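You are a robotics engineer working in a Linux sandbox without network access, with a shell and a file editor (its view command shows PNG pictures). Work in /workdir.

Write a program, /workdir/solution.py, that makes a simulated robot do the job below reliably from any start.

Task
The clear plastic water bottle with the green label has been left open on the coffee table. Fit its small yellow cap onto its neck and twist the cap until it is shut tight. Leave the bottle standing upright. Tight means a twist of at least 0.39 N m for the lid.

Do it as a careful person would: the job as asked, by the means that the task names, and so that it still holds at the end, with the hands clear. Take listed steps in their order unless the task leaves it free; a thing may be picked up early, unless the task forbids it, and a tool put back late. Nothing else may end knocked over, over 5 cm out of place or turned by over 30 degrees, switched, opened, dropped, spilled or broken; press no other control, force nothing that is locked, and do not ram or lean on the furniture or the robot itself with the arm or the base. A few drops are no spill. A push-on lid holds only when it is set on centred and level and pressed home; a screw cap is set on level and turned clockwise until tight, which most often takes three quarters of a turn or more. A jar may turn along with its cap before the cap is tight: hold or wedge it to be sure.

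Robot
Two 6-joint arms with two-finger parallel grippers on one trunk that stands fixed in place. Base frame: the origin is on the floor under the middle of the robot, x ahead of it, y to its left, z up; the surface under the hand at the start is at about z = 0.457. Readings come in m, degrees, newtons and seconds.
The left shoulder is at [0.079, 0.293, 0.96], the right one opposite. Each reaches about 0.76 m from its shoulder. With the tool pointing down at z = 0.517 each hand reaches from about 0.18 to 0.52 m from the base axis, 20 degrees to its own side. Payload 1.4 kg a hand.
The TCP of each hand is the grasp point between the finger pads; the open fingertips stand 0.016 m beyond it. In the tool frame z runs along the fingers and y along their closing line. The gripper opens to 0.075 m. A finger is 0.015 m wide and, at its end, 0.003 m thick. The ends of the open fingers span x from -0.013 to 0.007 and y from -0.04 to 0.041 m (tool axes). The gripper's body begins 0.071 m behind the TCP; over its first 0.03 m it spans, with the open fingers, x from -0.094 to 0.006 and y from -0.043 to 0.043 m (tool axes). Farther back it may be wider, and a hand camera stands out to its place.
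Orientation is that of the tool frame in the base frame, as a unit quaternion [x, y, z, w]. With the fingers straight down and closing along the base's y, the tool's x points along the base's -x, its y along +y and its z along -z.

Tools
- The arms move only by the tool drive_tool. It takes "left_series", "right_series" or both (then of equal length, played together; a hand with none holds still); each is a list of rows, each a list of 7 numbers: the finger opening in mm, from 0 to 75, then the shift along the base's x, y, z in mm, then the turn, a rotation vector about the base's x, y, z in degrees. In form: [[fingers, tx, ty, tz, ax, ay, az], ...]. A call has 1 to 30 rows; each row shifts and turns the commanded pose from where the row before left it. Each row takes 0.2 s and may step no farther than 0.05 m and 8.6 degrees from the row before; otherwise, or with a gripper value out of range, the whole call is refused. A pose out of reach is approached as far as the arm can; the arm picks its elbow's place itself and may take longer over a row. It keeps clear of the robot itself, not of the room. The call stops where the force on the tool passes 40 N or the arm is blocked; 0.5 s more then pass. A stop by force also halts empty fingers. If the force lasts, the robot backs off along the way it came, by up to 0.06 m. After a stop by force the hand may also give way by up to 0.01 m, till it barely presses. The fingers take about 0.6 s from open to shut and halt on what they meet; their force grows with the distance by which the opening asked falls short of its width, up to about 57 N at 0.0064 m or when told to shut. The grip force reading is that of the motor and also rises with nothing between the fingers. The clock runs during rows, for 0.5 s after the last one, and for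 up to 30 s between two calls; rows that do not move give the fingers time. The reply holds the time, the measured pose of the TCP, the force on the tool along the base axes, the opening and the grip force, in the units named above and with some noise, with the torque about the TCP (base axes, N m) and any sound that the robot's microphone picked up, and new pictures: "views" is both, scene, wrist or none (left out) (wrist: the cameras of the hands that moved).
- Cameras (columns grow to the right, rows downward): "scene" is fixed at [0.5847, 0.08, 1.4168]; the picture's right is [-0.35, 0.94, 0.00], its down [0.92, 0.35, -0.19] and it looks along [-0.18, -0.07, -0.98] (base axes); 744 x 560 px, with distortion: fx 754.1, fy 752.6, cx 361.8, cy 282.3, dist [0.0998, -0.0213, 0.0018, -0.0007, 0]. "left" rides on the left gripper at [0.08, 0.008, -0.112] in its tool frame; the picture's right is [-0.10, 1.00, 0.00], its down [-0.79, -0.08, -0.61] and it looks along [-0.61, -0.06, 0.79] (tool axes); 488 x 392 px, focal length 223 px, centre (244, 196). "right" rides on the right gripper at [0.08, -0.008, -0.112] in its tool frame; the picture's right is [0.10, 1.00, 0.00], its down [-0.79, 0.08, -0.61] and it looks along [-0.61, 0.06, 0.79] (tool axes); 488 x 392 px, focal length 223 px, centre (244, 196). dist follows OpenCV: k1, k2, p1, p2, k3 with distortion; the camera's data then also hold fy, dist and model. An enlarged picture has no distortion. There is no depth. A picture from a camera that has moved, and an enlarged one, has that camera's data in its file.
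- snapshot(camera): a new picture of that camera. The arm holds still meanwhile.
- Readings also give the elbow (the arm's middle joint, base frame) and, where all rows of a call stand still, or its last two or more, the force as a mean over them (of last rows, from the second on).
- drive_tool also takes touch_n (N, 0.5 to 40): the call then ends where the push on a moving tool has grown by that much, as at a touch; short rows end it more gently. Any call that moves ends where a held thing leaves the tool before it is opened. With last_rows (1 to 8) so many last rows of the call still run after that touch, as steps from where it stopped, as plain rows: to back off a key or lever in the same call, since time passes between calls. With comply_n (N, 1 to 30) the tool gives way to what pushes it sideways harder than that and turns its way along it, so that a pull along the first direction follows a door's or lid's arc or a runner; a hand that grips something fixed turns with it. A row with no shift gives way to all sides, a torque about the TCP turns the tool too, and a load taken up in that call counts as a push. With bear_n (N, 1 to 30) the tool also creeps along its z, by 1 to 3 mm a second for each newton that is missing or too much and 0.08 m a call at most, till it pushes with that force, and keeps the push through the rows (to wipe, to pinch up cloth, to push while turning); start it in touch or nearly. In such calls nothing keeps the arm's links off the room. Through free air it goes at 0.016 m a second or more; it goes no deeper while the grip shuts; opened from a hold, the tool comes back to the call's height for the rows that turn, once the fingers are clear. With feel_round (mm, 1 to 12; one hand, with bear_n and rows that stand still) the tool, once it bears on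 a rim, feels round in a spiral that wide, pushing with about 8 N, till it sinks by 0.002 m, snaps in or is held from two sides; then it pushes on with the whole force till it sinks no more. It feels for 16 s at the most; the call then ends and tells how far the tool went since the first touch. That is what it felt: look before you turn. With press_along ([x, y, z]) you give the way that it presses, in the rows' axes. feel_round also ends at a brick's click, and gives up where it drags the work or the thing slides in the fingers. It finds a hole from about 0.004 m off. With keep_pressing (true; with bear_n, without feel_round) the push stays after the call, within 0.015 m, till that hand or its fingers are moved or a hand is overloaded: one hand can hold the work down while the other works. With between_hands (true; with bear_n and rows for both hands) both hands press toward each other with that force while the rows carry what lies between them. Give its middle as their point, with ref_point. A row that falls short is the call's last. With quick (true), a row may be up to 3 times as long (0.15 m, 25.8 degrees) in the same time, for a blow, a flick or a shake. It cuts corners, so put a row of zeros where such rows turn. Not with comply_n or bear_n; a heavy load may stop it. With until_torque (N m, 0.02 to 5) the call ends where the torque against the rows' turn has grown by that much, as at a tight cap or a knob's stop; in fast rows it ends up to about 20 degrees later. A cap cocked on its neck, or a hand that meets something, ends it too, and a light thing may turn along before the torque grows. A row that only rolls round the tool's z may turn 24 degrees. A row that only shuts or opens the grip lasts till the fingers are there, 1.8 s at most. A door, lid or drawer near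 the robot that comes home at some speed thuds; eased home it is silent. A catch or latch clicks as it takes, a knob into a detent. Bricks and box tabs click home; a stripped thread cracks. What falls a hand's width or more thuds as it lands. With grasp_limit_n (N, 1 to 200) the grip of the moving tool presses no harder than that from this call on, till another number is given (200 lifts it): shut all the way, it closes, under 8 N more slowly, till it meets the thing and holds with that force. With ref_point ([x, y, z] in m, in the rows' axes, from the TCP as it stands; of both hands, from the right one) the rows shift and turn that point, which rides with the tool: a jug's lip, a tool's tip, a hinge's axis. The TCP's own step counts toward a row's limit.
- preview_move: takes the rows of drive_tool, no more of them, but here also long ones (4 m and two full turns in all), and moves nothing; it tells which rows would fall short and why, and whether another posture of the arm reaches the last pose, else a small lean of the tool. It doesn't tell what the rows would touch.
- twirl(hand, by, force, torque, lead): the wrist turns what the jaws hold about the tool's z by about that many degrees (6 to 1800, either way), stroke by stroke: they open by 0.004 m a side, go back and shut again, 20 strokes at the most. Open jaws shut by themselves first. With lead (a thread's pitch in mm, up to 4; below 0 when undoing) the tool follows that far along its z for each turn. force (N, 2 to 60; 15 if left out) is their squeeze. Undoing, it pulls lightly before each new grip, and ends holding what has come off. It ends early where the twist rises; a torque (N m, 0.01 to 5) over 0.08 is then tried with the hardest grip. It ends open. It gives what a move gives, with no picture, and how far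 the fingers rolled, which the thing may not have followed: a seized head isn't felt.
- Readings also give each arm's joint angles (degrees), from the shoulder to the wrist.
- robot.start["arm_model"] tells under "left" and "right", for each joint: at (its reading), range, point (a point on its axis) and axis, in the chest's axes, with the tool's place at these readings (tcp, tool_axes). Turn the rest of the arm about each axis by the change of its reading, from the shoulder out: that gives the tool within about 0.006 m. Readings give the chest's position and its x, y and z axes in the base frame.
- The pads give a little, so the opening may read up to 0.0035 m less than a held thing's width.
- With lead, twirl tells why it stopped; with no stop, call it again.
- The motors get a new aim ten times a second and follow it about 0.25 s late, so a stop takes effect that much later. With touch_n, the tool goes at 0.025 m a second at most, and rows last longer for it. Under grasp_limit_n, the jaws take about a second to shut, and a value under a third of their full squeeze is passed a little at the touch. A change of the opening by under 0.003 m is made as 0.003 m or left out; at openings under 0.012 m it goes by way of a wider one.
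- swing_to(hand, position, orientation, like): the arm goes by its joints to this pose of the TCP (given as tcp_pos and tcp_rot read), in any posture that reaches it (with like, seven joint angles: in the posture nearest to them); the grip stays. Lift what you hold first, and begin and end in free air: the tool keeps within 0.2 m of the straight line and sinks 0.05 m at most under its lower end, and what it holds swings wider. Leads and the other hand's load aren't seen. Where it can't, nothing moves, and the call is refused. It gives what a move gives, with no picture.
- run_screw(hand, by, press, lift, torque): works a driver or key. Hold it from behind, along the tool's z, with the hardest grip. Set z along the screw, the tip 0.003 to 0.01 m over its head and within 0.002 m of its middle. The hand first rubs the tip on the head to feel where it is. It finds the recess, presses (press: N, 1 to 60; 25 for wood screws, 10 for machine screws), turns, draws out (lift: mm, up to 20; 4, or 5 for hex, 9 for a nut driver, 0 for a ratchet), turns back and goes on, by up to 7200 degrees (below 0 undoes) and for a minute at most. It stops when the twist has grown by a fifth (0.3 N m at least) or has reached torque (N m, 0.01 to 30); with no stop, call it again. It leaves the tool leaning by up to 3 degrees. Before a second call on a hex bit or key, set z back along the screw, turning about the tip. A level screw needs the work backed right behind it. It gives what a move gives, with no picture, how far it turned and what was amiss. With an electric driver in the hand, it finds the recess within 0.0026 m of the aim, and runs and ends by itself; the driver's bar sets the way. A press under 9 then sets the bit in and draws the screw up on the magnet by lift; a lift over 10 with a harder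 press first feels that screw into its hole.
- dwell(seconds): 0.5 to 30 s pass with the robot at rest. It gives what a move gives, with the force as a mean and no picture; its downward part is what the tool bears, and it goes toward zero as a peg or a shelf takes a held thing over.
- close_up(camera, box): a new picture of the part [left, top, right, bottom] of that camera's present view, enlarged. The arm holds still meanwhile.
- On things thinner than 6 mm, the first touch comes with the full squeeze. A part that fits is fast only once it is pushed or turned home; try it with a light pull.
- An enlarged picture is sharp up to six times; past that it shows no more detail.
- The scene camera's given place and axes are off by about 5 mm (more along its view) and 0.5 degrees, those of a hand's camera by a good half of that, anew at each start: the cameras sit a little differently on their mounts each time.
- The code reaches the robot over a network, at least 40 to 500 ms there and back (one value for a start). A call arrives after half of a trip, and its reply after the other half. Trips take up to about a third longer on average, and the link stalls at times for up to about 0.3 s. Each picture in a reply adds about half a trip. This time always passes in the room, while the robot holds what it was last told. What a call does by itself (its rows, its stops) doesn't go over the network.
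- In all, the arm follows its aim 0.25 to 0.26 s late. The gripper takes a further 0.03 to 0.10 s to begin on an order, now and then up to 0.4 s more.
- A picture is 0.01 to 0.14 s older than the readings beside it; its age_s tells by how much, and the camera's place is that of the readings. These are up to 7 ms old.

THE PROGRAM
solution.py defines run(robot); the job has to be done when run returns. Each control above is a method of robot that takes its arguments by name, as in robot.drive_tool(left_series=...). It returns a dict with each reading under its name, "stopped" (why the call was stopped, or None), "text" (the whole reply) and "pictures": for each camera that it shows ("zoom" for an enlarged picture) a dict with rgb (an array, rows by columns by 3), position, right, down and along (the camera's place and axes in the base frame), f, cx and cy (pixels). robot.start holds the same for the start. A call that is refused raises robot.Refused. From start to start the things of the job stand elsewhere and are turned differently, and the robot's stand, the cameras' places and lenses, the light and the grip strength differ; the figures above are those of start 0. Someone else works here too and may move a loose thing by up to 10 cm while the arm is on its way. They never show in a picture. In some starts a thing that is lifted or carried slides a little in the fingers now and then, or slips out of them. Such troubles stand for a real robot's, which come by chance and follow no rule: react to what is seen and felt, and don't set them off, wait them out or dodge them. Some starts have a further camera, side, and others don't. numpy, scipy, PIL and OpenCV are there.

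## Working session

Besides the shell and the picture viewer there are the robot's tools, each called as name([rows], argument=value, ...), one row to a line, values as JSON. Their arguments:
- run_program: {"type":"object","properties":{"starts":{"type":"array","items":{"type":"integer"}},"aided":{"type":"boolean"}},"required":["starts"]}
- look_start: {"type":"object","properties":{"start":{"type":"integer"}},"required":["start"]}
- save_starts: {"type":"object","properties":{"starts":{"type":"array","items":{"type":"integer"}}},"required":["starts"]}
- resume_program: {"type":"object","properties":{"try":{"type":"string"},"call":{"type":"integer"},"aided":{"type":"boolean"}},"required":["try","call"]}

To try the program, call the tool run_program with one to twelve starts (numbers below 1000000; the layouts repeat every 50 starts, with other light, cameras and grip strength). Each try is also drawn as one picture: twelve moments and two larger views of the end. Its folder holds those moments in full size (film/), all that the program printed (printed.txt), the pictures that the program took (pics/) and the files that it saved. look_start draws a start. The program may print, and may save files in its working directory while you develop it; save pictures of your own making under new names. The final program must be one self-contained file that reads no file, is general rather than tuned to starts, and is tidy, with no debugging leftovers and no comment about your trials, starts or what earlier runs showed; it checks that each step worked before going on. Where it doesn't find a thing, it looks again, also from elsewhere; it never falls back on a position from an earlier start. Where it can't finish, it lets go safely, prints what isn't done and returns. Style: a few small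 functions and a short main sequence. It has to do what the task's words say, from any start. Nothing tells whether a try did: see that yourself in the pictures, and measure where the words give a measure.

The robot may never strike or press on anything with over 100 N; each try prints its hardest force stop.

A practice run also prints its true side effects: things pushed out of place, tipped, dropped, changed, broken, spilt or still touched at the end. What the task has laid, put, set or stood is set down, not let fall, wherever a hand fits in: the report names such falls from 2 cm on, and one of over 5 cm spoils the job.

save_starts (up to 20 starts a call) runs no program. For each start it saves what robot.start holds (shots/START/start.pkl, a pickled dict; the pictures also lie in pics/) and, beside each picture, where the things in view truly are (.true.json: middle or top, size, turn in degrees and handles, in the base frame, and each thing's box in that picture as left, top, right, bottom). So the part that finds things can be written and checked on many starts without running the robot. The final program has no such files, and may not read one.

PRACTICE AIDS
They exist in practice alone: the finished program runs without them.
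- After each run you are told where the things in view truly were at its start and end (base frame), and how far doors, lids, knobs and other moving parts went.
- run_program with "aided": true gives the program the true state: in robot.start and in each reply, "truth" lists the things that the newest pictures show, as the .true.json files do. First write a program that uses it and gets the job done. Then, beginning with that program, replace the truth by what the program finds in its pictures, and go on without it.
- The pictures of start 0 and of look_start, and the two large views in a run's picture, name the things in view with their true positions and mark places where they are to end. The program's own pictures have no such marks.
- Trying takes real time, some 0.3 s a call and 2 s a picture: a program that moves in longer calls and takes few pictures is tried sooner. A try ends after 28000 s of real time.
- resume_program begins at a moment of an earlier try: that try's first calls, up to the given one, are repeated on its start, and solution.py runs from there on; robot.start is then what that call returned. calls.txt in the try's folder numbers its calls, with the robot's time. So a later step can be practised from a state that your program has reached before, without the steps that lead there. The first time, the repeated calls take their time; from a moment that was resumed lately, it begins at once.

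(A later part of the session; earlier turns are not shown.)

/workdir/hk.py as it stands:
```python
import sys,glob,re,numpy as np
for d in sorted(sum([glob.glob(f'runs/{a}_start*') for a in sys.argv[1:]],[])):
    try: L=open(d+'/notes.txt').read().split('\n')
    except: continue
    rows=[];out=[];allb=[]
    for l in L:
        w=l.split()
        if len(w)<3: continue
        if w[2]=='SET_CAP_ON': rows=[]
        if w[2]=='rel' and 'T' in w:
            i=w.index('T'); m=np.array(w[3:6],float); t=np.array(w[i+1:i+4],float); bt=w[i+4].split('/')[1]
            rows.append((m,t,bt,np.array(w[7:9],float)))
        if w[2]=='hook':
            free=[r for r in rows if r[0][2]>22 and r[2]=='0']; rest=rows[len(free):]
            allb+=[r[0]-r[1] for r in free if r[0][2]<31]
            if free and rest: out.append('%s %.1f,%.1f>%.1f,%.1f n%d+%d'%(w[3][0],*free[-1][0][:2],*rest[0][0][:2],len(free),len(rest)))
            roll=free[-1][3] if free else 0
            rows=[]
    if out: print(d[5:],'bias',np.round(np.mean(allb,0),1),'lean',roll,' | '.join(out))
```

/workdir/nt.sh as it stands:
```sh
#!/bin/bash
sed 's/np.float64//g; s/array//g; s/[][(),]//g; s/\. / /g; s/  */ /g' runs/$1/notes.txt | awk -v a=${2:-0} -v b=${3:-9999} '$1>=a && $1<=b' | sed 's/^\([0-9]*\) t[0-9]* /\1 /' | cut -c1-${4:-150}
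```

View /workdir/runs/032_start156/film.png

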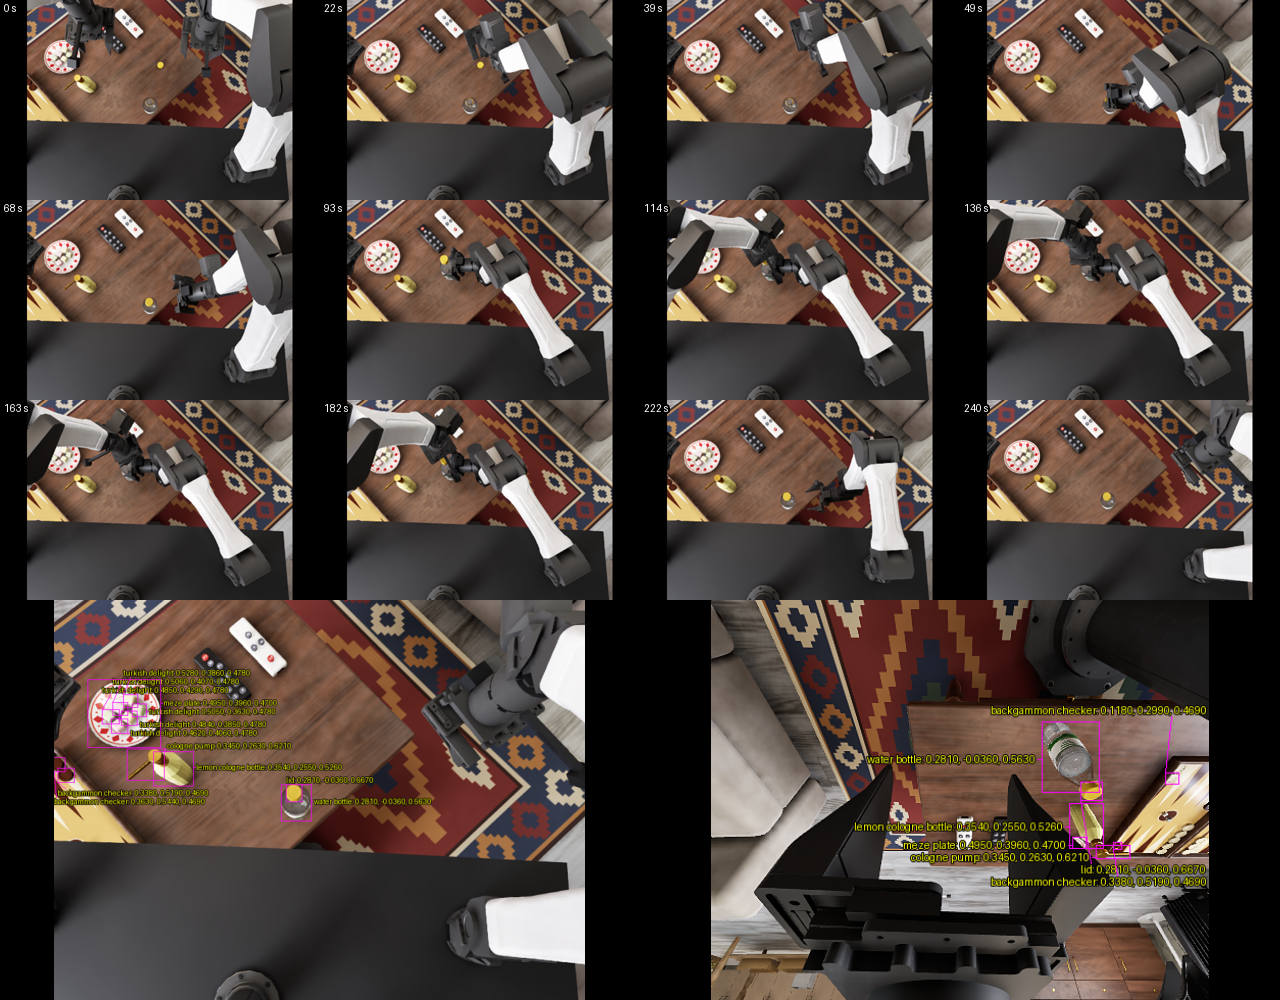

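run_program(starts=[100,103,105,117,120,125,128,112,113,127,129,114], aided=true)

```text
start 100: the program ran to its end; ended at 416 s after 265 calls; force stops 0; side effects: none; picture: runs/033_start100/film.png
truly, at the start (base frame, m): water bottle middle [0.564, 0.136, 0.563], turned 72.0 degrees; cologne pump middle [0.452, 0.298, 0.621], slid to -0.0 (shut 0.0, open 0.014); lemon cologne bottle middle [0.46, 0.29, 0.526], turned -135.0 degrees; turkish delight middle [0.569, 0.441, 0.478], turned -135.0 degrees; turkish delight middle [0.59, 0.42, 0.478], turned -119.0 degrees; turkish delight middle [0.611, 0.399, 0.478], turned -103.0 degrees; backgammon checker middle [0.224, 0.334, 0.469], turned -135.0 degrees; lid middle [0.587, -0.049, 0.463], turned -135.0 degrees; backgammon checker middle [0.199, 0.309, 0.469], turned -135.0 degrees; turkish delight middle [0.591, 0.464, 0.478], turned -127.0 degrees; meze plate middle [0.601, 0.431, 0.47], turned -135.0 degrees; turkish delight middle [0.612, 0.443, 0.478], turned -111.0 degrees; turkish delight middle [0.634, 0.421, 0.478], turned -96.0 degrees; television remote channel three key middle [0.659, 0.167, 0.477], slid to -0.0 (shut 0.0, open 0.003); television remote channel one key middle [0.676, 0.184, 0.477], slid to -0.0 (shut 0.0, open 0.003); backgammon checker middle [0.444, 0.554, 0.469], turned -135.0 degrees
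truly, at the end (base frame, m): water bottle middle [0.548, 0.119, 0.563], turned 69.0 degrees; cologne pump middle [0.452, 0.298, 0.621], slid to -0.0 (shut 0.0, open 0.014); lid middle [0.548, 0.119, 0.667], turned -28.0 degrees; lemon cologne bottle middle [0.46, 0.29, 0.526], turned -135.0 degrees; backgammon checker middle [0.224, 0.334, 0.469], turned -135.0 degrees; backgammon checker middle [0.199, 0.309, 0.469], turned -135.0 degrees; backgammon case middle [0.266, 0.512, 0.471], turned -45.0 degrees
truly, parts that move: cologne pump slides from 0 (shut) to 14 (open) mm: -0 at the start, -0 to -0 on the way, -0 at the end; television remote channel three key slides from 0 (shut) to 3 (open) mm: -0 at the start, -0 to -0 on the way, -0 at the end; television remote channel one key slides from 0 (shut) to 3 (open) mm: -0 at the start, -0 to -0 on the way, -0 at the end; television remote channel four key slides from 0 (shut) to 3 (open) mm: -0 at the start, -0 to -0 on the way, -0 at the end; air conditioner remote power key slides from 0 (shut) to 3 (open) mm: -0 at the start, -0 to -0 on the way, -0 at the end; television remote channel two key slides from 0 (shut) to 3 (open) mm: -0 at the start, -0 to -0 on the way, -0 at the end; television remote last channel key slides from 0 (shut) to 3 (open) mm: -0 at the start, -0 to -0 on the way, -0 at the end; air conditioner remote warmer key slides from 0 (shut) to 3 (open) mm: -0 at the start, -0 to -0 on the way, -0 at the end
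close_bottle: stopped in row 17 (right hand): the arm was blocked; the commanded pose is now the measured one
close_bottle: the bottle is no longer where it was
close_bottle: stopped in row 17 (right hand): the arm was blocked; the commanded pose is now the measured one
close_bottle: stopped in row 6 (right hand): the held thing left the tool; the commanded pose is now the measured one

start 103: the program ran to its end; ended at 173 s after 253 calls; force stops 0; side effects: none; picture: runs/033_start103/film.png
truly, at the start (base frame, m): water bottle middle [0.593, 0.05, 0.563], turned -73.0 degrees; cologne pump middle [0.452, 0.298, 0.621], slid to -0.0 (shut 0.0, open 0.014); lemon cologne bottle middle [0.46, 0.29, 0.526], turned -135.0 degrees; backgammon checker middle [0.224, 0.334, 0.469], turned -135.0 degrees; backgammon checker middle [0.199, 0.309, 0.469], turned -135.0 degrees
truly, at the end (base frame, m): water bottle middle [0.593, 0.05, 0.563], turned -73.0 degrees; cologne pump middle [0.452, 0.298, 0.621], slid to -0.0 (shut 0.0, open 0.014); lemon cologne bottle middle [0.46, 0.29, 0.526], turned -135.0 degrees; backgammon checker middle [0.224, 0.334, 0.469], turned -135.0 degrees; backgammon checker middle [0.199, 0.309, 0.469], turned -135.0 degrees; backgammon case middle [0.266, 0.512, 0.471], turned -45.0 degrees
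truly, parts that move: cologne pump slides from 0 (shut) to 14 (open) mm: -0 at the start, -0 to -0 on the way, -0 at the end; television remote channel three key slides from 0 (shut) to 3 (open) mm: -0 at the start, -0 to -0 on the way, -0 at the end; television remote channel four key slides from 0 (shut) to 3 (open) mm: -0 at the start, -0 to -0 on the way, -0 at the end; television remote channel one key slides from 0 (shut) to 3 (open) mm: -0 at the start, -0 to -0 on the way, -0 at the end; television remote channel two key slides from 0 (shut) to 3 (open) mm: -0 at the start, -0 to -0 on the way, -0 at the end; air conditioner remote power key slides from 0 (shut) to 3 (open) mm: -0 at the start, -0 to -0 on the way, -0 at the end; television remote last channel key slides from 0 (shut) to 3 (open) mm: -0 at the start, -0 to -0 on the way, -0 at the end; air conditioner remote warmer key slides from 0 (shut) to 3 (open) mm: -0 at the start, -0 to -0 on the way, -0 at the end
close_bottle: the cap is not between the fingers
close_bottle: the cap is not between the fingers
close_bottle: no hand reaches the cap
close_bottle: no hand reaches the cap
close_bottle: no hand reaches the cap
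close_bottle: no hand reaches the cap
Not done: the cap is not tight on the bottle.

start 105: the program ran to its end; ended at 209 s after 138 calls; force stops 0; side effects: none; picture: runs/033_start105/film.png
truly, at the start (base frame, m): water bottle middle [0.576, 0.066, 0.563], turned 155.0 degrees; cologne pump middle [0.381, 0.298, 0.621], slid to -0.0 (shut 0.0, open 0.014); lemon cologne bottle middle [0.389, 0.29, 0.526], turned -135.0 degrees; lid middle [0.516, -0.049, 0.463], turned -135.0 degrees; television remote channel three key middle [0.588, 0.167, 0.477], slid to -0.0 (shut 0.0, open 0.003)
truly, at the end (base frame, m): water bottle middle [0.55, 0.069, 0.563], turned 154.0 degrees; cologne pump middle [0.381, 0.298, 0.621], slid to -0.0 (shut 0.0, open 0.014); lemon cologne bottle middle [0.389, 0.29, 0.526], turned -135.0 degrees; lid middle [0.55, 0.069, 0.667], turned -33.0 degrees; backgammon checker middle [0.153, 0.334, 0.469], turned -135.0 degrees; turkish delight middle [0.498, 0.441, 0.478], turned -135.0 degrees; die middle [0.202, 0.484, 0.471], turned -80.0 degrees; turkish delight middle [0.519, 0.42, 0.478], turned -119.0 degrees; backgammon checker middle [0.128, 0.309, 0.469], turned -135.0 degrees; turkish delight middle [0.54, 0.399, 0.478], turned -103.0 degrees; turkish delight middle [0.52, 0.464, 0.478], turned -127.0 degrees
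truly, parts that move: cologne pump slides from 0 (shut) to 14 (open) mm: -0 at the start, -0 to -0 on the way, -0 at the end; television remote channel three key slides from 0 (shut) to 3 (open) mm: -0 at the start, -0 to -0 on the way, -0 at the end; television remote channel four key slides from 0 (shut) to 3 (open) mm: -0 at the start, -0 to -0 on the way, -0 at the end; television remote channel two key slides from 0 (shut) to 3 (open) mm: -0 at the start, -0 to -0 on the way, -0 at the end; television remote channel one key slides from 0 (shut) to 3 (open) mm: -0 at the start, -0 to -0 on the way, -0 at the end; air conditioner remote power key slides from 0 (shut) to 3 (open) mm: -0 at the start, -0 to -0 on the way, -0 at the end; television remote last channel key slides from 0 (shut) to 3 (open) mm: -0 at the start, -0 to -0 on the way, -0 at the end; television remote softer key slides from 0 (shut) to 3 (open) mm: -0 at the start, -0 to -0 on the way, -0 at the end

start 117: the program ran to its end; ended at 198 s after 131 calls; force stops 0; side effects: none; picture: runs/033_start117/film.png
truly, at the start (base frame, m): water bottle middle [0.506, 0.016, 0.563], turned 25.0 degrees; cologne pump middle [0.381, 0.227, 0.621], slid to -0.0 (shut 0.0, open 0.014); lemon cologne bottle middle [0.389, 0.219, 0.526], turned -135.0 degrees
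truly, at the end (base frame, m): water bottle middle [0.483, 0.031, 0.563], turned 26.0 degrees; cologne pump middle [0.381, 0.227, 0.621], slid to -0.0 (shut 0.0, open 0.014); lemon cologne bottle middle [0.389, 0.219, 0.526], turned -135.0 degrees; lid middle [0.483, 0.031, 0.667], turned -20.0 degrees; turkish delight middle [0.498, 0.371, 0.478], turned -135.0 degrees; die middle [0.202, 0.414, 0.471], turned -80.0 degrees; backgammon checker middle [0.373, 0.484, 0.469], turned -135.0 degrees; turkish delight middle [0.519, 0.349, 0.478], turned -119.0 degrees; die middle [0.198, 0.453, 0.471], turned -115.0 degrees; turkish delight middle [0.52, 0.393, 0.478], turned -127.0 degrees; backgammon checker middle [0.153, 0.263, 0.469], turned -135.0 degrees; backgammon case middle [0.195, 0.441, 0.471], turned -45.0 degrees; turkish delight middle [0.54, 0.328, 0.478], turned -103.0 degrees; backgammon checker middle [0.398, 0.508, 0.469], turned -135.0 degrees; turkish delight middle [0.541, 0.372, 0.478], turned -111.0 degrees; meze plate middle [0.53, 0.361, 0.47], turned -135.0 degrees
truly, parts that move: cologne pump slides from 0 (shut) to 14 (open) mm: -0 at the start, -0 to -0 on the way, -0 at the end; television remote channel three key slides from 0 (shut) to 3 (open) mm: -0 at the start, -0 to -0 on the way, -0 at the end; television remote channel four key slides from 0 (shut) to 3 (open) mm: -0 at the start, -0 to -0 on the way, -0 at the end; television remote channel one key slides from 0 (shut) to 3 (open) mm: -0 at the start, -0 to -0 on the way, -0 at the end; television remote channel two key slides from 0 (shut) to 3 (open) mm: -0 at the start, -0 to -0 on the way, -0 at the end; television remote softer key slides from 0 (shut) to 3 (open) mm: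 -0 at the start, -0 to -0 on the way, -0 at the end; television remote last channel key slides from 0 (shut) to 3 (open) mm: -0 at the start, -0 to -0 on the way, -0 at the end; air conditioner remote power key slides from 0 (shut) to 3 (open) mm: -0 at the start, -0 to -0 on the way, -0 at the end

start 120: the program ran to its end; ended at 320 s after 181 calls; force stops 0; side effects: none; picture: runs/033_start120/film.png
truly, at the start (base frame, m): water bottle middle [0.279, -0.013, 0.563], turned 138.0 degrees; cologne pump middle [0.345, 0.263, 0.621], slid to -0.0 (shut 0.0, open 0.014); lemon cologne bottle middle [0.354, 0.255, 0.526], turned -135.0 degrees
truly, at the end (base frame, m): water bottle middle [0.302, 0.006, 0.563], turned 145.0 degrees; cologne pump middle [0.345, 0.263, 0.621], slid to -0.0 (shut 0.0, open 0.014); lemon cologne bottle middle [0.354, 0.255, 0.526], turned -135.0 degrees; lid middle [0.302, 0.006, 0.667], turned 34.0 degrees; turkish delight middle [0.462, 0.406, 0.478], turned -135.0 degrees; turkish delight middle [0.484, 0.385, 0.478], turned -119.0 degrees; turkish delight middle [0.505, 0.363, 0.478], turned -103.0 degrees; turkish delight middle [0.485, 0.429, 0.478], turned -127.0 degrees; turkish delight middle [0.506, 0.407, 0.478], turned -111.0 degrees; meze plate middle [0.495, 0.396, 0.47], turned -135.0 degrees; turkish delight middle [0.528, 0.386, 0.478], turned -96.0 degrees; backgammon checker middle [0.338, 0.519, 0.469], turned -135.0 degrees; die middle [0.166, 0.449, 0.471], turned -80.0 degrees; backgammon checker middle [0.363, 0.544, 0.469], turned -135.0 degrees; backgammon checker middle [0.118, 0.299, 0.469], turned -135.0 degrees
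truly, parts that move: cologne pump slides from 0 (shut) to 14 (open) mm: -0 at the start, -0 to -0 on the way, -0 at the end; television remote channel four key slides from 0 (shut) to 3 (open) mm: -0 at the start, -0 to -0 on the way, -0 at the end; television remote channel three key slides from 0 (shut) to 3 (open) mm: -0 at the start, -0 to -0 on the way, -0 at the end; air conditioner remote power key slides from 0 (shut) to 3 (open) mm: -0 at the start, -0 to -0 on the way, -0 at the end; television remote channel two key slides from 0 (shut) to 3 (open) mm: -0 at the start, -0 to -0 on the way, -0 at the end; television remote channel one key slides from 0 (shut) to 3 (open) mm: -0 at the start, -0 to -0 on the way, -0 at the end; television remote last channel key slides from 0 (shut) to 3 (open) mm: -0 at the start, -0 to -0 on the way, -0 at the end; air conditioner remote warmer key slides from 0 (shut) to 3 (open) mm: -0 at the start, -0 to -0 on the way, -0 at the end
close_bottle: the bottle is no longer where it was

start 125: the program ran to its end; ended at 257 s after 156 calls; force stops 0; side effects: none; picture: runs/033_start125/film.png
truly, at the start (base frame, m): water bottle middle [0.269, 0.069, 0.563], turned -127.0 degrees; cologne pump middle [0.381, 0.369, 0.621], slid to -0.0 (shut 0.0, open 0.014); lemon cologne bottle middle [0.389, 0.361, 0.526], turned -135.0 degrees; television remote channel three key middle [0.588, 0.238, 0.477], slid to -0.0 (shut 0.0, open 0.003); television remote channel one key middle [0.605, 0.255, 0.477], slid to -0.0 (shut 0.0, open 0.003); television remote channel four key middle [0.605, 0.221, 0.477], slid to -0.0 (shut 0.0, open 0.003); television remote channel two key middle [0.622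, 0.238, 0.477], slid to -0.0 (shut 0.0, open 0.003); television remote softer key middle [0.626, 0.276, 0.477], slid to -0.0 (shut 0.0, open 0.003); television remote last channel key middle [0.643, 0.259, 0.477], slid to -0.0 (shut 0.0, open 0.003); television remote louder key middle [0.649, 0.298, 0.477], slid to -0.0 (shut 0.0, open 0.003); television remote middle [0.643, 0.276, 0.466], turned -45.0 degrees; television remote next channel key middle [0.666, 0.281, 0.477], slid to -0.0 (shut 0.0, open 0.003); turkish delight middle [0.54, 0.47, 0.478], turned -103.0 degrees; television remote mute key middle [0.672, 0.305, 0.477], slid to -0.0 (shut 0.0, open 0.003); turkish delight middle [0.519, 0.491, 0.478], turned -119.0 degrees; lid middle [0.516, 0.021, 0.463], turned -135.0 degrees
truly, at the end (base frame, m): water bottle middle [0.295, 0.068, 0.563], turned -123.0 degrees; cologne pump middle [0.381, 0.369, 0.621], slid to -0.0 (shut 0.0, open 0.014); lid middle [0.295, 0.068, 0.667], turned 15.0 degrees; lemon cologne bottle middle [0.389, 0.361, 0.526], turned -135.0 degrees; backgammon checker middle [0.153, 0.405, 0.469], turned -135.0 degrees; backgammon checker middle [0.128, 0.38, 0.469], turned -135.0 degrees
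truly, parts that move: cologne pump slides from 0 (shut) to 14 (open) mm: -0 at the start, -0 to -0 on the way, -0 at the end; television remote channel three key slides from 0 (shut) to 3 (open) mm: -0 at the start, -0 to -0 on the way, -0 at the end; television remote channel one key slides from 0 (shut) to 3 (open) mm: -0 at the start, -0 to -0 on the way, -0 at the end; television remote channel four key slides from 0 (shut) to 3 (open) mm: -0 at the start, -0 to -0 on the way, -0 at the end; television remote channel two key slides from 0 (shut) to 3 (open) mm: -0 at the start, -0 to -0 on the way, -0 at the end; television remote softer key slides from 0 (shut) to 3 (open) mm: -0 at the start, -0 to -0 on the way, -0 at the end; television remote last channel key slides from 0 (shut) to 3 (open) mm: -0 at the start, -0 to -0 on the way, -0 at the end; television remote louder key slides from 0 (shut) to 3 (open) mm: -0 at the start, -0 to -0 on the way, -0 at the end

start 128: the program ran to its end; ended at 261 s after 170 calls; force stops 0; side effects: none; picture: runs/033_start128/film.png
truly, at the start (base frame, m): water bottle middle [0.46, -0.071, 0.563], turned -29.0 degrees; cologne pump middle [0.416, 0.263, 0.621], slid to -0.0 (shut 0.0, open 0.014); lemon cologne bottle middle [0.424, 0.255, 0.526], turned -135.0 degrees; lid middle [0.552, -0.085, 0.463], turned -135.0 degrees
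truly, at the end (base frame, m): water bottle middle [0.46, -0.036, 0.563], turned -37.0 degrees; cologne pump middle [0.416, 0.263, 0.621], slid to -0.0 (shut 0.0, open 0.014); lid middle [0.46, -0.036, 0.667], turned -85.0 degrees; lemon cologne bottle middle [0.424, 0.255, 0.526], turned -135.0 degrees; die middle [0.237, 0.449, 0.471], turned -80.0 degrees; backgammon checker middle [0.188, 0.299, 0.469], turned -135.0 degrees; backgammon checker middle [0.163, 0.274, 0.469], turned -135.0 degrees; die middle [0.233, 0.488, 0.471], turned -115.0 degrees; backgammon case middle [0.231, 0.477, 0.471], turned -45.0 degrees; turkish delight middle [0.533, 0.406, 0.478], turned -135.0 degrees; backgammon checker middle [0.409, 0.519, 0.469], turned -135.0 degrees; turkish delight middle [0.554, 0.385, 0.478], turned -119.0 degrees
truly, parts that move: cologne pump slides from 0 (shut) to 14 (open) mm: -0 at the start, -0 to -0 on the way, -0 at the end; television remote channel three key slides from 0 (shut) to 3 (open) mm: -0 at the start, -0 to -0 on the way, -0 at the end; television remote channel four key slides from 0 (shut) to 3 (open) mm: -0 at the start, -0 to -0 on the way, -0 at the end; television remote channel one key slides from 0 (shut) to 3 (open) mm: -0 at the start, -0 to -0 on the way, -0 at the end; television remote channel two key slides from 0 (shut) to 3 (open) mm: -0 at the start, -0 to -0 on the way, -0 at the end; handset drawer slides from 0 (shut) to 208 (open) mm: 0 at the start, 0 to 0 on the way, 0 at the end; air conditioner remote power key slides from 0 (shut) to 3 (open) mm: -0 at the start, -0 to -0 on the way, -0 at the end; air conditioner remote warmer key slides from 0 (shut) to 3 (open) mm: -0 at the start, -0 to -0 on the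 way, -0 at the end

start 112: the program ran to its end; ended at 230 s after 130 calls; force stops 0; side effects: none; picture: runs/033_start112/film.png
truly, at the start (base frame, m): water bottle middle [0.398, 0.197, 0.563], turned 124.0 degrees; cologne pump middle [0.68, 0.241, 0.621], slid to -0.0 (shut 0.0, open 0.014)
truly, at the end (base frame, m): water bottle middle [0.397, 0.192, 0.563], turned 113.0 degrees; lid middle [0.397, 0.192, 0.667], turned -68.0 degrees; cologne pump middle [0.68, 0.241, 0.621], slid to -0.0 (shut 0.0, open 0.014); backgammon checker middle [0.509, 0.428, 0.469], turned 180.0 degrees
truly, parts that move: cologne pump slides from 0 (shut) to 14 (open) mm: -0 at the start, -0 to -0 on the way, -0 at the end; television remote channel four key slides from 0 (shut) to 3 (open) mm: -0 at the start, -0 to -0 on the way, -0 at the end; air conditioner remote power key slides from 0 (shut) to 3 (open) mm: -0 at the start, -0 to -0 on the way, -0 at the end; television remote channel three key slides from 0 (shut) to 3 (open) mm: -0 at the start, -0 to -0 on the way, -0 at the end; television remote channel two key slides from 0 (shut) to 3 (open) mm: -0 at the start, -0 to -0 on the way, -0 at the end; television remote channel one key slides from 0 (shut) to 3 (open) mm: -0 at the start, -0 to -0 on the way, -0 at the end; air conditioner remote warmer key slides from 0 (shut) to 3 (open) mm: -0 at the start, -0 to -0 on the way, -0 at the end; television remote last channel key slides from 0 (shut) to 3 (open) mm: -0 at the start, -0 to -0 on the way, -0 at the end

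start 113: the program ran to its end; ended at 134 s after 74 calls; force stops 0; side effects: none; picture: runs/033_start113/film.png
truly, at the start (base frame, m): water bottle middle [0.391, 0.12, 0.563], turned -134.0 degrees; cologne pump middle [0.63, 0.191, 0.621], slid to -0.0 (shut 0.0, open 0.014); lid middle [0.48, -0.15, 0.463], turned 180.0 degrees
truly, at the end (base frame, m): water bottle middle [0.391, 0.12, 0.563], turned -134.0 degrees; cologne pump middle [0.63, 0.191, 0.621], slid to -0.0 (shut 0.0, open 0.014); backgammon checker middle [0.459, 0.378, 0.469], turned 180.0 degrees; backgammon checker middle [0.494, 0.378, 0.469], turned 180.0 degrees
truly, parts that move: cologne pump slides from 0 (shut) to 14 (open) mm: -0 at the start, -0 to -0 on the way, -0 at the end; air conditioner remote power key slides from 0 (shut) to 3 (open) mm: -0 at the start, -0 to -0 on the way, -0 at the end; television remote channel four key slides from 0 (shut) to 3 (open) mm: -0 at the start, -0 to -0 on the way, -0 at the end; television remote channel three key slides from 0 (shut) to 3 (open) mm: -0 at the start, -0 to -0 on the way, -0 at the end; television remote channel two key slides from 0 (shut) to 3 (open) mm: -0 at the start, -0 to -0 on the way, -0 at the end; television remote channel one key slides from 0 (shut) to 3 (open) mm: -0 at the start, -0 to -0 on the way, -0 at the end; air conditioner remote warmer key slides from 0 (shut) to 3 (open) mm: -0 at the start, -0 to -0 on the way, -0 at the end; air conditioner remote cooler key slides from 0 (shut) to 3 (open) mm: -0 at the start, -0 to -0 on the way, -0 at the end
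close_bottle: stopped in row 9 (right hand): the held thing left the tool; the commanded pose is now the measured one
close_bottle: no hand reaches the cap
close_bottle: no hand reaches the cap
close_bottle: no hand reaches the cap
close_bottle: no hand reaches the cap
close_bottle: no hand reaches the cap
Not done: the cap is not tight on the bottle.

start 127: the program ran to its end; ended at 223 s after 148 calls; force stops 0; side effects: none; picture: runs/033_start127/film.png
truly, at the start (base frame, m): water bottle middle [0.467, 0.215, 0.563], turned 116.0 degrees; cologne pump middle [0.416, 0.333, 0.621], slid to -0.0 (shut 0.0, open 0.014); lemon cologne bottle middle [0.424, 0.325, 0.526], turned -135.0 degrees; lid middle [0.552, -0.014, 0.463], turned -135.0 degrees
truly, at the end (base frame, m): water bottle middle [0.472, 0.214, 0.563], turned 110.0 degrees; cologne pump middle [0.416, 0.333, 0.621], slid to -0.0 (shut 0.0, open 0.014); lid middle [0.472, 0.214, 0.667], turned -26.0 degrees; lemon cologne bottle middle [0.424, 0.325, 0.526], turned -135.0 degrees; backgammon checker middle [0.188, 0.369, 0.469], turned -135.0 degrees; backgammon checker middle [0.163, 0.344, 0.469], turned -135.0 degrees; die middle [0.237, 0.52, 0.471], turned -80.0 degrees
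truly, parts that move: cologne pump slides from 0 (shut) to 14 (open) mm: -0 at the start, -0 to -0 on the way, -0 at the end; television remote channel three key slides from 0 (shut) to 3 (open) mm: -0 at the start, -0 to -0 on the way, -0 at the end; television remote channel four key slides from 0 (shut) to 3 (open) mm: -0 at the start, -0 to -0 on the way, -0 at the end; television remote channel one key slides from 0 (shut) to 3 (open) mm: -0 at the start, -0 to -0 on the way, -0 at the end; television remote channel two key slides from 0 (shut) to 3 (open) mm: -0 at the start, -0 to -0 on the way, -0 at the end; television remote softer key slides from 0 (shut) to 3 (open) mm: -0 at the start, -0 to -0 on the way, -0 at the end; air conditioner remote power key slides from 0 (shut) to 3 (open) mm: -0 at the start, -0 to -0 on the way, -0 at the end; television remote last channel key slides from 0 (shut) to 3 (open) mm: -0 at the start, -0 to -0 on the way, -0 at the end

start 129: the program ran to its end; ended at 212 s after 121 calls; force stops 0; side effects: none; picture: runs/033_start129/film.png
truly, at the start (base frame, m): water bottle middle [0.32, 0.173, 0.563], turned -133.0 degrees; cologne pump middle [0.381, 0.298, 0.621], slid to -0.0 (shut 0.0, open 0.014); lemon cologne bottle middle [0.389, 0.29, 0.526], turned -135.0 degrees; turkish delight middle [0.54, 0.399, 0.478], turned -103.0 degrees; turkish delight middle [0.519, 0.42, 0.478], turned -119.0 degrees; turkish delight middle [0.498, 0.441, 0.478], turned -135.0 degrees; television remote channel three key middle [0.588, 0.167, 0.477], slid to -0.0 (shut 0.0, open 0.003); television remote channel one key middle [0.605, 0.184, 0.477], slid to -0.0 (shut 0.0, open 0.003); turkish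 delight middle [0.563, 0.421, 0.478], turned -96.0 degrees; turkish delight middle [0.541, 0.443, 0.478], turned -111.0 degrees; television remote softer key middle [0.626, 0.205, 0.477], slid to -0.0 (shut 0.0, open 0.003); meze plate middle [0.53, 0.431, 0.47], turned -135.0 degrees; television remote channel four key middle [0.605, 0.15, 0.477], slid to -0.0 (shut 0.0, open 0.003); turkish delight middle [0.52, 0.464, 0.478], turned -127.0 degrees; television remote channel two key middle [0.622, 0.167, 0.477], slid to -0.0 (shut 0.0, open 0.003); television remote louder key middle [0.649, 0.228, 0.477], slid to -0.0 (shut 0.0, open 0.003)
truly, at the end (base frame, m): water bottle middle [0.323, 0.169, 0.563], turned -152.0 degrees; cologne pump middle [0.381, 0.298, 0.621], slid to -0.0 (shut 0.0, open 0.014); lid middle [0.323, 0.169, 0.667], turned -25.0 degrees; lemon cologne bottle middle [0.389, 0.29, 0.526], turned -135.0 degrees; backgammon checker middle [0.153, 0.334, 0.469], turned -135.0 degrees; turkish delight middle [0.498, 0.441, 0.478], turned -135.0 degrees; turkish delight middle [0.519, 0.42, 0.478], turned -119.0 degrees; die middle [0.202, 0.484, 0.471], turned -80.0 degrees; turkish delight middle [0.54, 0.399, 0.478], turned -103.0 degrees; backgammon checker middle [0.128, 0.309, 0.469], turned -135.0 degrees; turkish delight middle [0.52, 0.464, 0.478], turned -127.0 degrees; turkish delight middle [0.541, 0.443, 0.478], turned -111.0 degrees
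truly, parts that move: cologne pump slides from 0 (shut) to 14 (open) mm: -0 at the start, -0 to -0 on the way, -0 at the end; television remote channel three key slides from 0 (shut) to 3 (open) mm: -0 at the start, -0 to -0 on the way, -0 at the end; television remote channel one key slides from 0 (shut) to 3 (open) mm: -0 at the start, -0 to -0 on the way, -0 at the end; television remote softer key slides from 0 (shut) to 3 (open) mm: -0 at the start, -0 to -0 on the way, -0 at the end; television remote channel four key slides from 0 (shut) to 3 (open) mm: -0 at the start, -0 to -0 on the way, -0 at the end; television remote channel two key slides from 0 (shut) to 3 (open) mm: -0 at the start, -0 to -0 on the way, -0 at the end; television remote louder key slides from 0 (shut) to 3 (open) mm: -0 at the start, -0 to -0 on the way, -0 at the end; air conditioner remote power key slides from 0 (shut) to 3 (open) mm: -0 at the start, -0 to -0 on the way, -0 at the end

start 114: the program ran to its end; ended at 206 s after 127 calls; force stops 0; side effects: none; picture: runs/033_start114/film.png
truly, at the start (base frame, m): water bottle middle [0.47, 0.207, 0.563], turned -21.0 degrees; cologne pump middle [0.381, 0.369, 0.621], slid to -0.0 (shut 0.0, open 0.014); lemon cologne bottle middle [0.389, 0.361, 0.526], turned -135.0 degrees
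truly, at the end (base frame, m): water bottle middle [0.468, 0.204, 0.563], turned -24.0 degrees; cologne pump middle [0.381, 0.369, 0.621], slid to -0.0 (shut 0.0, open 0.014); lid middle [0.468, 0.204, 0.667], turned -24.0 degrees; lemon cologne bottle middle [0.389, 0.361, 0.526], turned -135.0 degrees; backgammon checker middle [0.153, 0.405, 0.469], turned -135.0 degrees; backgammon checker middle [0.128, 0.38, 0.469], turned -135.0 degrees
truly, parts that move: cologne pump slides from 0 (shut) to 14 (open) mm: -0 at the start, -0 to -0 on the way, -0 at the end; television remote channel three key slides from 0 (shut) to 3 (open) mm: -0 at the start, -0 to -0 on the way, -0 at the end; television remote channel four key slides from 0 (shut) to 3 (open) mm: -0 at the start, -0 to -0 on the way, -0 at the end; television remote channel one key slides from 0 (shut) to 3 (open) mm: -0 at the start, -0 to -0 on the way, -0 at the end; television remote channel two key slides from 0 (shut) to 3 (open) mm: -0 at the start, -0 to -0 on the way, -0 at the end; air conditioner remote power key slides from 0 (shut) to 3 (open) mm: -0 at the start, -0 to -0 on the way, -0 at the end; television remote last channel key slides from 0 (shut) to 3 (open) mm: -0 at the start, -0 to -0 on the way, -0 at the end; air conditioner remote warmer key slides from 0 (shut) to 3 (open) mm: -0 at the start, -0 to -0 on the way, -0 at the end
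```

```bash
cd /workdir; python3 sm.py 033 700; python3 hk.py 033
```

```text
100: [t416 548 119 667 t0 t0 turned 266] SU4 PI11 SE21 hT CH47 HO48 c(7.7 56.2 82 0.6) MA78 c(10.5 20 23.2 110) STOP84:stopped in row 17 (right hand): the arm was blocked; the com !84 stopped in row 17 (right hand): the arm was blocke! WI84 SU88 HO94 !99 the bottle is no longer where it was! WI99 SU100 HO106 c(3 55.9 78 0.6) MA125 TI127 WF12:.01/-.01 WT13:.55/.64 WT2:.54/.65 PU183 STOP186:stopped in row 17 (right hand): the arm was blocked; the com !186 stopped in row 17 (right hand): the arm was blocke! WI186 SU190 HO198 PU213 STOP217:stopped in row 6 (right hand): the held thing left the tool; !217 stopped in row 6 (right hand): the held thing left! WI217 SU221 HO229 c(4.3 56.2 78 0.6) PU250 CA
103: [t170 605 -41 463 t0 t0 turned None] SU4 PI11 c(28 24.7 45) c(62.8 -19.3 48) !53 the cap is not between the fingers! WI53 SU56 PI63 c(42 24.8 48) c(86 -18.1 48) !105 the cap is not between the fingers! WI105 SU108 PI115 c(52 24.6 48) c(60.7 12.3 45) !144 no hand reaches the cap! WI144 SU144 PI151 c(52 24.6 48) c(63.7 12.2 45) !180 no hand reaches the cap! WI180 SU180 PI187 c(52 24.6 48) c(61 12.2 45) !216 no hand reaches the cap! WI216 SU216 PI223 c(51 24.6 48) c(62.8 12.2 45) !252 no hand reaches the cap! WI252 !252 done: the cap is not tight on the bottle.!
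105: [t209 550 69 667 t0 t0 turned 263] SU4 PI11 SE21 hT CH43 HO44 MA55 c(324 20 15.3 110) CARRY TI68 WF13:.05/.07 WT12:.53/.69 WT2:.50/.69 PU120 CARRY WI128 WI136
112: [t229 397 192 667 t0 t0 turned 265] SU4 PI17 SE28 hT CH53 HO54 MA64 TI65 WF13:.05/.06 WT13:.57/.68 WT2:.64/.72 WI118 WI128
113: [t134 406 71 463 t0 t0 turned None] SU4 PI17 SE28 STOP31:stopped in row 9 (right hand): the held thing left the tool; T:['heard: thud']@31 !31 stopped in row 9 (right hand): the held thing left! WI31 SU33 PI40 c(inf) c(inf) !41 no hand reaches the cap! WI41 SU41 PI48 c(inf) c(inf) !49 no hand reaches the cap! WI49 SU49 PI56 c(inf) c(inf) !57 no hand reaches the cap! WI57 SU57 PI64 c(inf) c(inf) !65 no hand reaches the cap! WI65 SU65 PI72 c(inf) c(inf) !73 no hand reaches the cap! WI73 !73 done: the cap is not tight on the bottle.!
114: [t205 468 204 667 t0 t0 turned 262] SU4 PI11 SE21 hT CH45 HO46 MA59 TI60 WF13:.05/.07 WT13:.49/.64 WT2:.53/.64 WI115 WI125
117: [t198 483 31 667 t0 t0 turned 264] SU4 PI11 SE21 hT CH39 HO40 MA49 c(57.5 20 8 110) CARRY TI61 WF13:.09/.04 WT13:.62/.66 WT3:.64/.77 PU115 CARRY WI121 WI129
120: [t319 302 6 667 t0 t0 turned 262] SU4 PI11 SE21 c(3 83.2) hT CH45 HO46 MA56 c(501 0 45.1 130) CARRY TI78 !81 the bottle is no longer where it was! WI81 SU86 HO95 MA109 TI110 WF13:.17/.09 WT12:.60/.77 WT2:.49/.72 PU162 CARRY WI168 c(3 82) WI179
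125: [t256 295 68 667 t0 t0 turned 263] SU4 T:would meet the robot's body 0.007@10 PI17 SE28 c(3 90.7) hT CH61 HO62 MA73 c(178 0 51.3 130) CARRY TI85 WF13:.07/.06 WT12:.51/.73 WT2:.55/.69 PU137 CARRY WI144 WI154
127: [t223 472 214 667 t0 t0 turned 266] SU3 PI16 SE27 hT CH51 HO52 c(7.7 66.6 82 0.6) MA79 TI80 WF13:.06/.02 WT14:.62/.69 WT3:.60/.76 WI136 WI146
128: [t261 460 -36 667 t0 t0 turned 263] SU4 PI15 c(15.8 67.9 45) SE30 hT CH58 HO59 MA68 c(130 20 -3.1 110) CARRY TI91 WF13:.07/.06 WT12:.54/.69 WT2:.51/.69 PU143 CARRY WI160 WI168
129: [t211 323 169 667 t0 t0 turned 263] SU4 PI11 SE21 hT CH45 HO46 MA58 TI59 WF13:.08/.05 WT12:.58/.66 WT2:.51/.69 WI109 WI119
033_start100 bias [-0.4  0.1  1.1] lean [ 0.6 -8.3] T -3.2,-0.4>-2.1,0.2 n6+3
033_start105 bias [-0.3 -0.3  0.9] lean [ 0.1 -6.3] T -1.5,-0.6>-0.4,-0.4 n4+3
033_start112 bias [0.1 0.2 1.2] lean [ 0.1 -8.9] T -2.1,-0.2>-3.6,-0.0 n5+3
033_start114 bias [ 0.  -0.1  0.7] lean [-0.3 -8. ] T -0.6,0.7>-2.9,0.8 n5+3
033_start117 bias [-0.3  0.1  1.5] lean [-0.1 -7.2] T -2.5,0.5>-2.2,0.5 n3+2
033_start120 bias [0.1 0.2 0.9] lean [-0.2 -6.9] T -1.6,0.8>-1.2,0.3 n3+3
033_start125 bias [1.3 0.4 0.6] lean [-0.6 -8.5] T -1.8,-1.0>-3.0,0.4 n6+4
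033_start127 bias [-0.2 -0.4  1.2] lean [-0.  -6.4] T -2.7,-0.1>-2.5,0.0 n5+3
033_start128 bias [-0.1  0.4  0.9] lean [-0.  -6.9] T -1.9,-0.2>-3.6,0.1 n7+3
033_start129 bias [ 0.9 -0.2  1. ] lean [-0.3 -7. ] T -1.4,0.6>-1.4,0.6 n6+2
```

```bash
cd /workdir; ./nt.sh 033_start103 4 106 170 | grep -v "happ\|fingers \|grain"; echo; ./nt.sh 029_start103 4 60 170 | grep -v "happ\|fingers \|grain"
```

```text
4 SURVEY | lid - bot 593 50 563 y-73 t0
6 measure bottle ok 596.7 41.9 647.9 d 3.7 0.4 -9.1 lean 0 -0 q0.79 l0.96 | lid - bot 593 50 563 y-73 t0
7 measure cap ok 596.5 -60.7 436.6 d 12.5 -3.2 -26.9 lean 0 0 q0.85 l1.00 | lid - bot 593 50 563 y-73 t0
10 measure bottle ok 594.9 43.2 655.7 d 0.4 -1.3 -1.3 lean 0 -0 q0.84 l0.91 | lid 587 -49 463 y-135 t0 bot 593 50 563 y-73 t0
11 measure cap ok 589.8 -57.3 454.1 d 2.8 0.2 -9.4 lean 0 0 q0.84 l1.00 | lid 587 -49 463 y-135 t0 bot 593 50 563 y-73 t0
11 PICK_CAP | lid 587 -49 463 y-135 t0 bot 593 50 563 y-73 t0
29 choose right 28.0 24.7 45 
42 choose left 62.8 -19.3 48 
46 measure cap ok 588.6 -58.3 460.9 d 6.7 5 -2.6 lean 0 -0 q0.73 l0.98 | lid 587 -49 463 y-135 t0 bot 593 50 563 y-73 t0
49 settle right 586.2 -57.8 484.3 miss -4 -2 -2 4 2 5 2 -1 3 sag -0.1 -0.4 0.4 0.2 -0 -0.1
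50 measure cap ok 589.3 -56.7 461.6 d 0.7 1.6 0.7 lean -0 -0 q0.73 l0.94 | lid 587 -49 463 y-135 t0 bot 593 50 563 y-73 t0
52 settle right 579.5 -60.4 466.8 miss 20 9 4 10 4 -2 sag -0.1 0.9 -0.9 0.7 0.2 -0.1
53 grip 0 20 right 575.6 -63.1 461.2 lag 1 1.4 2.7 F -4.4 -1.0 3.6 w 0.0 22.3
53 PRINT close_bottle: the cap is not between the fingers
53 WITHDRAW | lid 599 -42 463 y-136 t0 bot 593 50 563 y-73 t0
54 grip 55 right 576.4 -62.5 462 lag 1.8 2 3.5 F -0.5 0.2 0.4 w 0.0548 0.0
55 nudge 0 0 285 right 573.7 -65.9 732.2 lag -4.2 -3 -11.1 F -1.3 -0.9 -2.0 w 0.0548 0.2
56 SURVEY | lid 599 -42 463 y-136 t0 bot 593 50 563 y-73 t0
58 measure bottle ok 596.7 41.9 647.8 d 3.7 0.4 -9.2 lean 0 -0 q0.78 l0.96 | lid 599 -42 463 y-136 t0 bot 593 50 563 y-73 t0
59 measure cap ok 608.6 -53.5 437.8 d 11.1 -2 -25.7 lean 0 0 q0.85 l1.00 | lid 599 -42 463 y-136 t0 bot 593 50 563 y-73 t0
62 measure bottle ok 595.3 42.8 655.7 d 0.8 -0.2 -1.3 lean 0 -0 q0.88 l0.88 | lid 599 -42 463 y-136 t0 bot 593 50 563 y-73 t0
63 measure cap ok 603.5 -50.4 454.1 d 3 -0.4 -9.4 lean 0 0 q0.85 l1.00 | lid 599 -42 463 y-136 t0 bot 593 50 563 y-73 t0
63 PICK_CAP | lid 599 -42 463 y-136 t0 bot 593 50 563 y-73 t0
81 choose right 42.0 24.8 48 
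92 choose left 86.0 -18.1 48 
96 measure cap ok 600.5 -50.8 460.8 d 2.2 1.2 -2.7 lean 0 -0 q0.75 l0.94 | lid 599 -42 463 y-136 t0 bot 593 50 563 y-73 t0
99 settle right 592.3 -55.5 482.9 miss 26 13 26 10 4 5 8 5 4 sag -0.2 -1.1 0.6 -0.2 -0.1 -0.2
100 measure cap ok 603.8 -49.7 460.2 d 3.3 1.1 -0.6 lean -0 -0 q0.69 l0.95 | lid 599 -42 463 y-136 t0 bot 593 50 563 y-73 t0
104 settle right 583.2 -59.1 466.2 miss 15 8 -10 17 7 -7 17 9 -6 21 9 -3 sag -0.2 0 -0.3 0.6 0.1 -0.2
105 grip 0 20 right 580 -59.7 463 lag 0.9 2.1 2.5 F 4.5 2.7 -4.0 w 0.0 31.1
105 PRINT close_bottle: the cap is not between the fingers
105 WITHDRAW | lid 605 -41 463 y-133 t0 bot 593 50 563 y-73 t0
106 grip 55 right 579 -61.2 461.5 lag -0.1 0.6 1.1 F 0.8 0.2 0.8 w 0.0551 0.1

4 SURVEY | lid - bot 593 50 563 y-73 t0
6 measure bottle ok 596.6 41.9 647.9 d 3.6 0.4 -9.1 lean 0 -0 q0.78 l0.96 | lid - bot 593 50 563 y-73 t0
7 measure cap ok 596.5 -60.7 436.6 d 12.5 -3.2 -26.9 lean 0 0 q0.85 l1.00 | lid - bot 593 50 563 y-73 t0
10 measure bottle ok 595.1 43.4 655.5 d 0.6 0.4 -1.5 lean 0 -0 q0.89 l0.94 | lid 587 -49 463 y-135 t0 bot 593 50 563 y-73 t0
11 measure cap ok 589.4 -57.4 455 d 2.4 -1.4 -8.5 lean 0 0 q0.86 l1.00 | lid 587 -49 463 y-135 t0 bot 593 50 563 y-73 t0
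11 PICK_CAP | lid 587 -49 463 y-135 t0 bot 593 50 563 y-73 t0
29 choose right 27.0 24.7 48 
42 choose left 43.8 -19.3 48 
46 measure cap ok 588.5 -58.5 460.7 d 2.1 1.8 -2.8 lean 0 -0 q0.74 l0.93 | lid 587 -49 463 y-135 t0 bot 593 50 563 y-73 t0
47 settle right 590.3 -59 488.4 miss -2 1 -2 sag -0.2 0.2 -0.2 -0.2 -0.1 -0.2
48 measure cap ok 587.6 -57.7 461.8 d -0.9 0.7 1.2 lean -0 -0 q0.72 l0.97 | lid 587 -49 463 y-135 t0 bot 593 50 563 y-73 t0
51 settle right 580.7 -61.9 463.2 miss 8 4 0 7 4 2 7 4 2 sag -0.1 -0 0 -0.5 -0.2 -0.2
52 grip 0 20 right 579.6 -62.4 461.6 lag 0.1 -0.4 0.6 F -5.2 -1.9 4.9 w 0.03 15.9
52 DRAW -6.4 0 6.7
53 settle right 559.9 -71.6 462.7 miss -3 -1 -1 sag -0.1 -0.2 0.4 -0.5 0 -0.2
54 grip 55 right 557.7 -70 462.3 lag -5 0.7 -5.2 F 0.2 0.3 -1.6 w 0.0551 0.1
55 settle right 568.1 -70 485.8 miss 0 2 4 sag -0.1 -0.5 0.4 0.2 0.2 -0.2
56 measure cap ok 570.8 -65.6 462.8 d 2.5 2.2 -0.7 lean -0 -0 q0.70 l0.93 | lid 571 -58 463 y-132 t0 bot 593 50 563 y-73 t0
58 settle right 571.8 -66 466.6 miss -3 -1 -2 -1 0 -1 sag -0.1 0.2 0.7 -0.4 0.2 -0.3
59 grip 0 20 right 571.2 -66.6 466.2 lag 3 1.3 2.9 F -7.1 -3.3 8.6 w 0.0307 16.0
60 nudge 0 0 30 right 562.3 -70.5 484.5 lag -6.3 -2.9 -8.1 F 1.5 0.1 -5.6 w 0.0307 15.7
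60 ENDS 2.5 0 2.4 | lid 562 -63 481 y-131 t1 bot 593 50 563 y-73 t0
```

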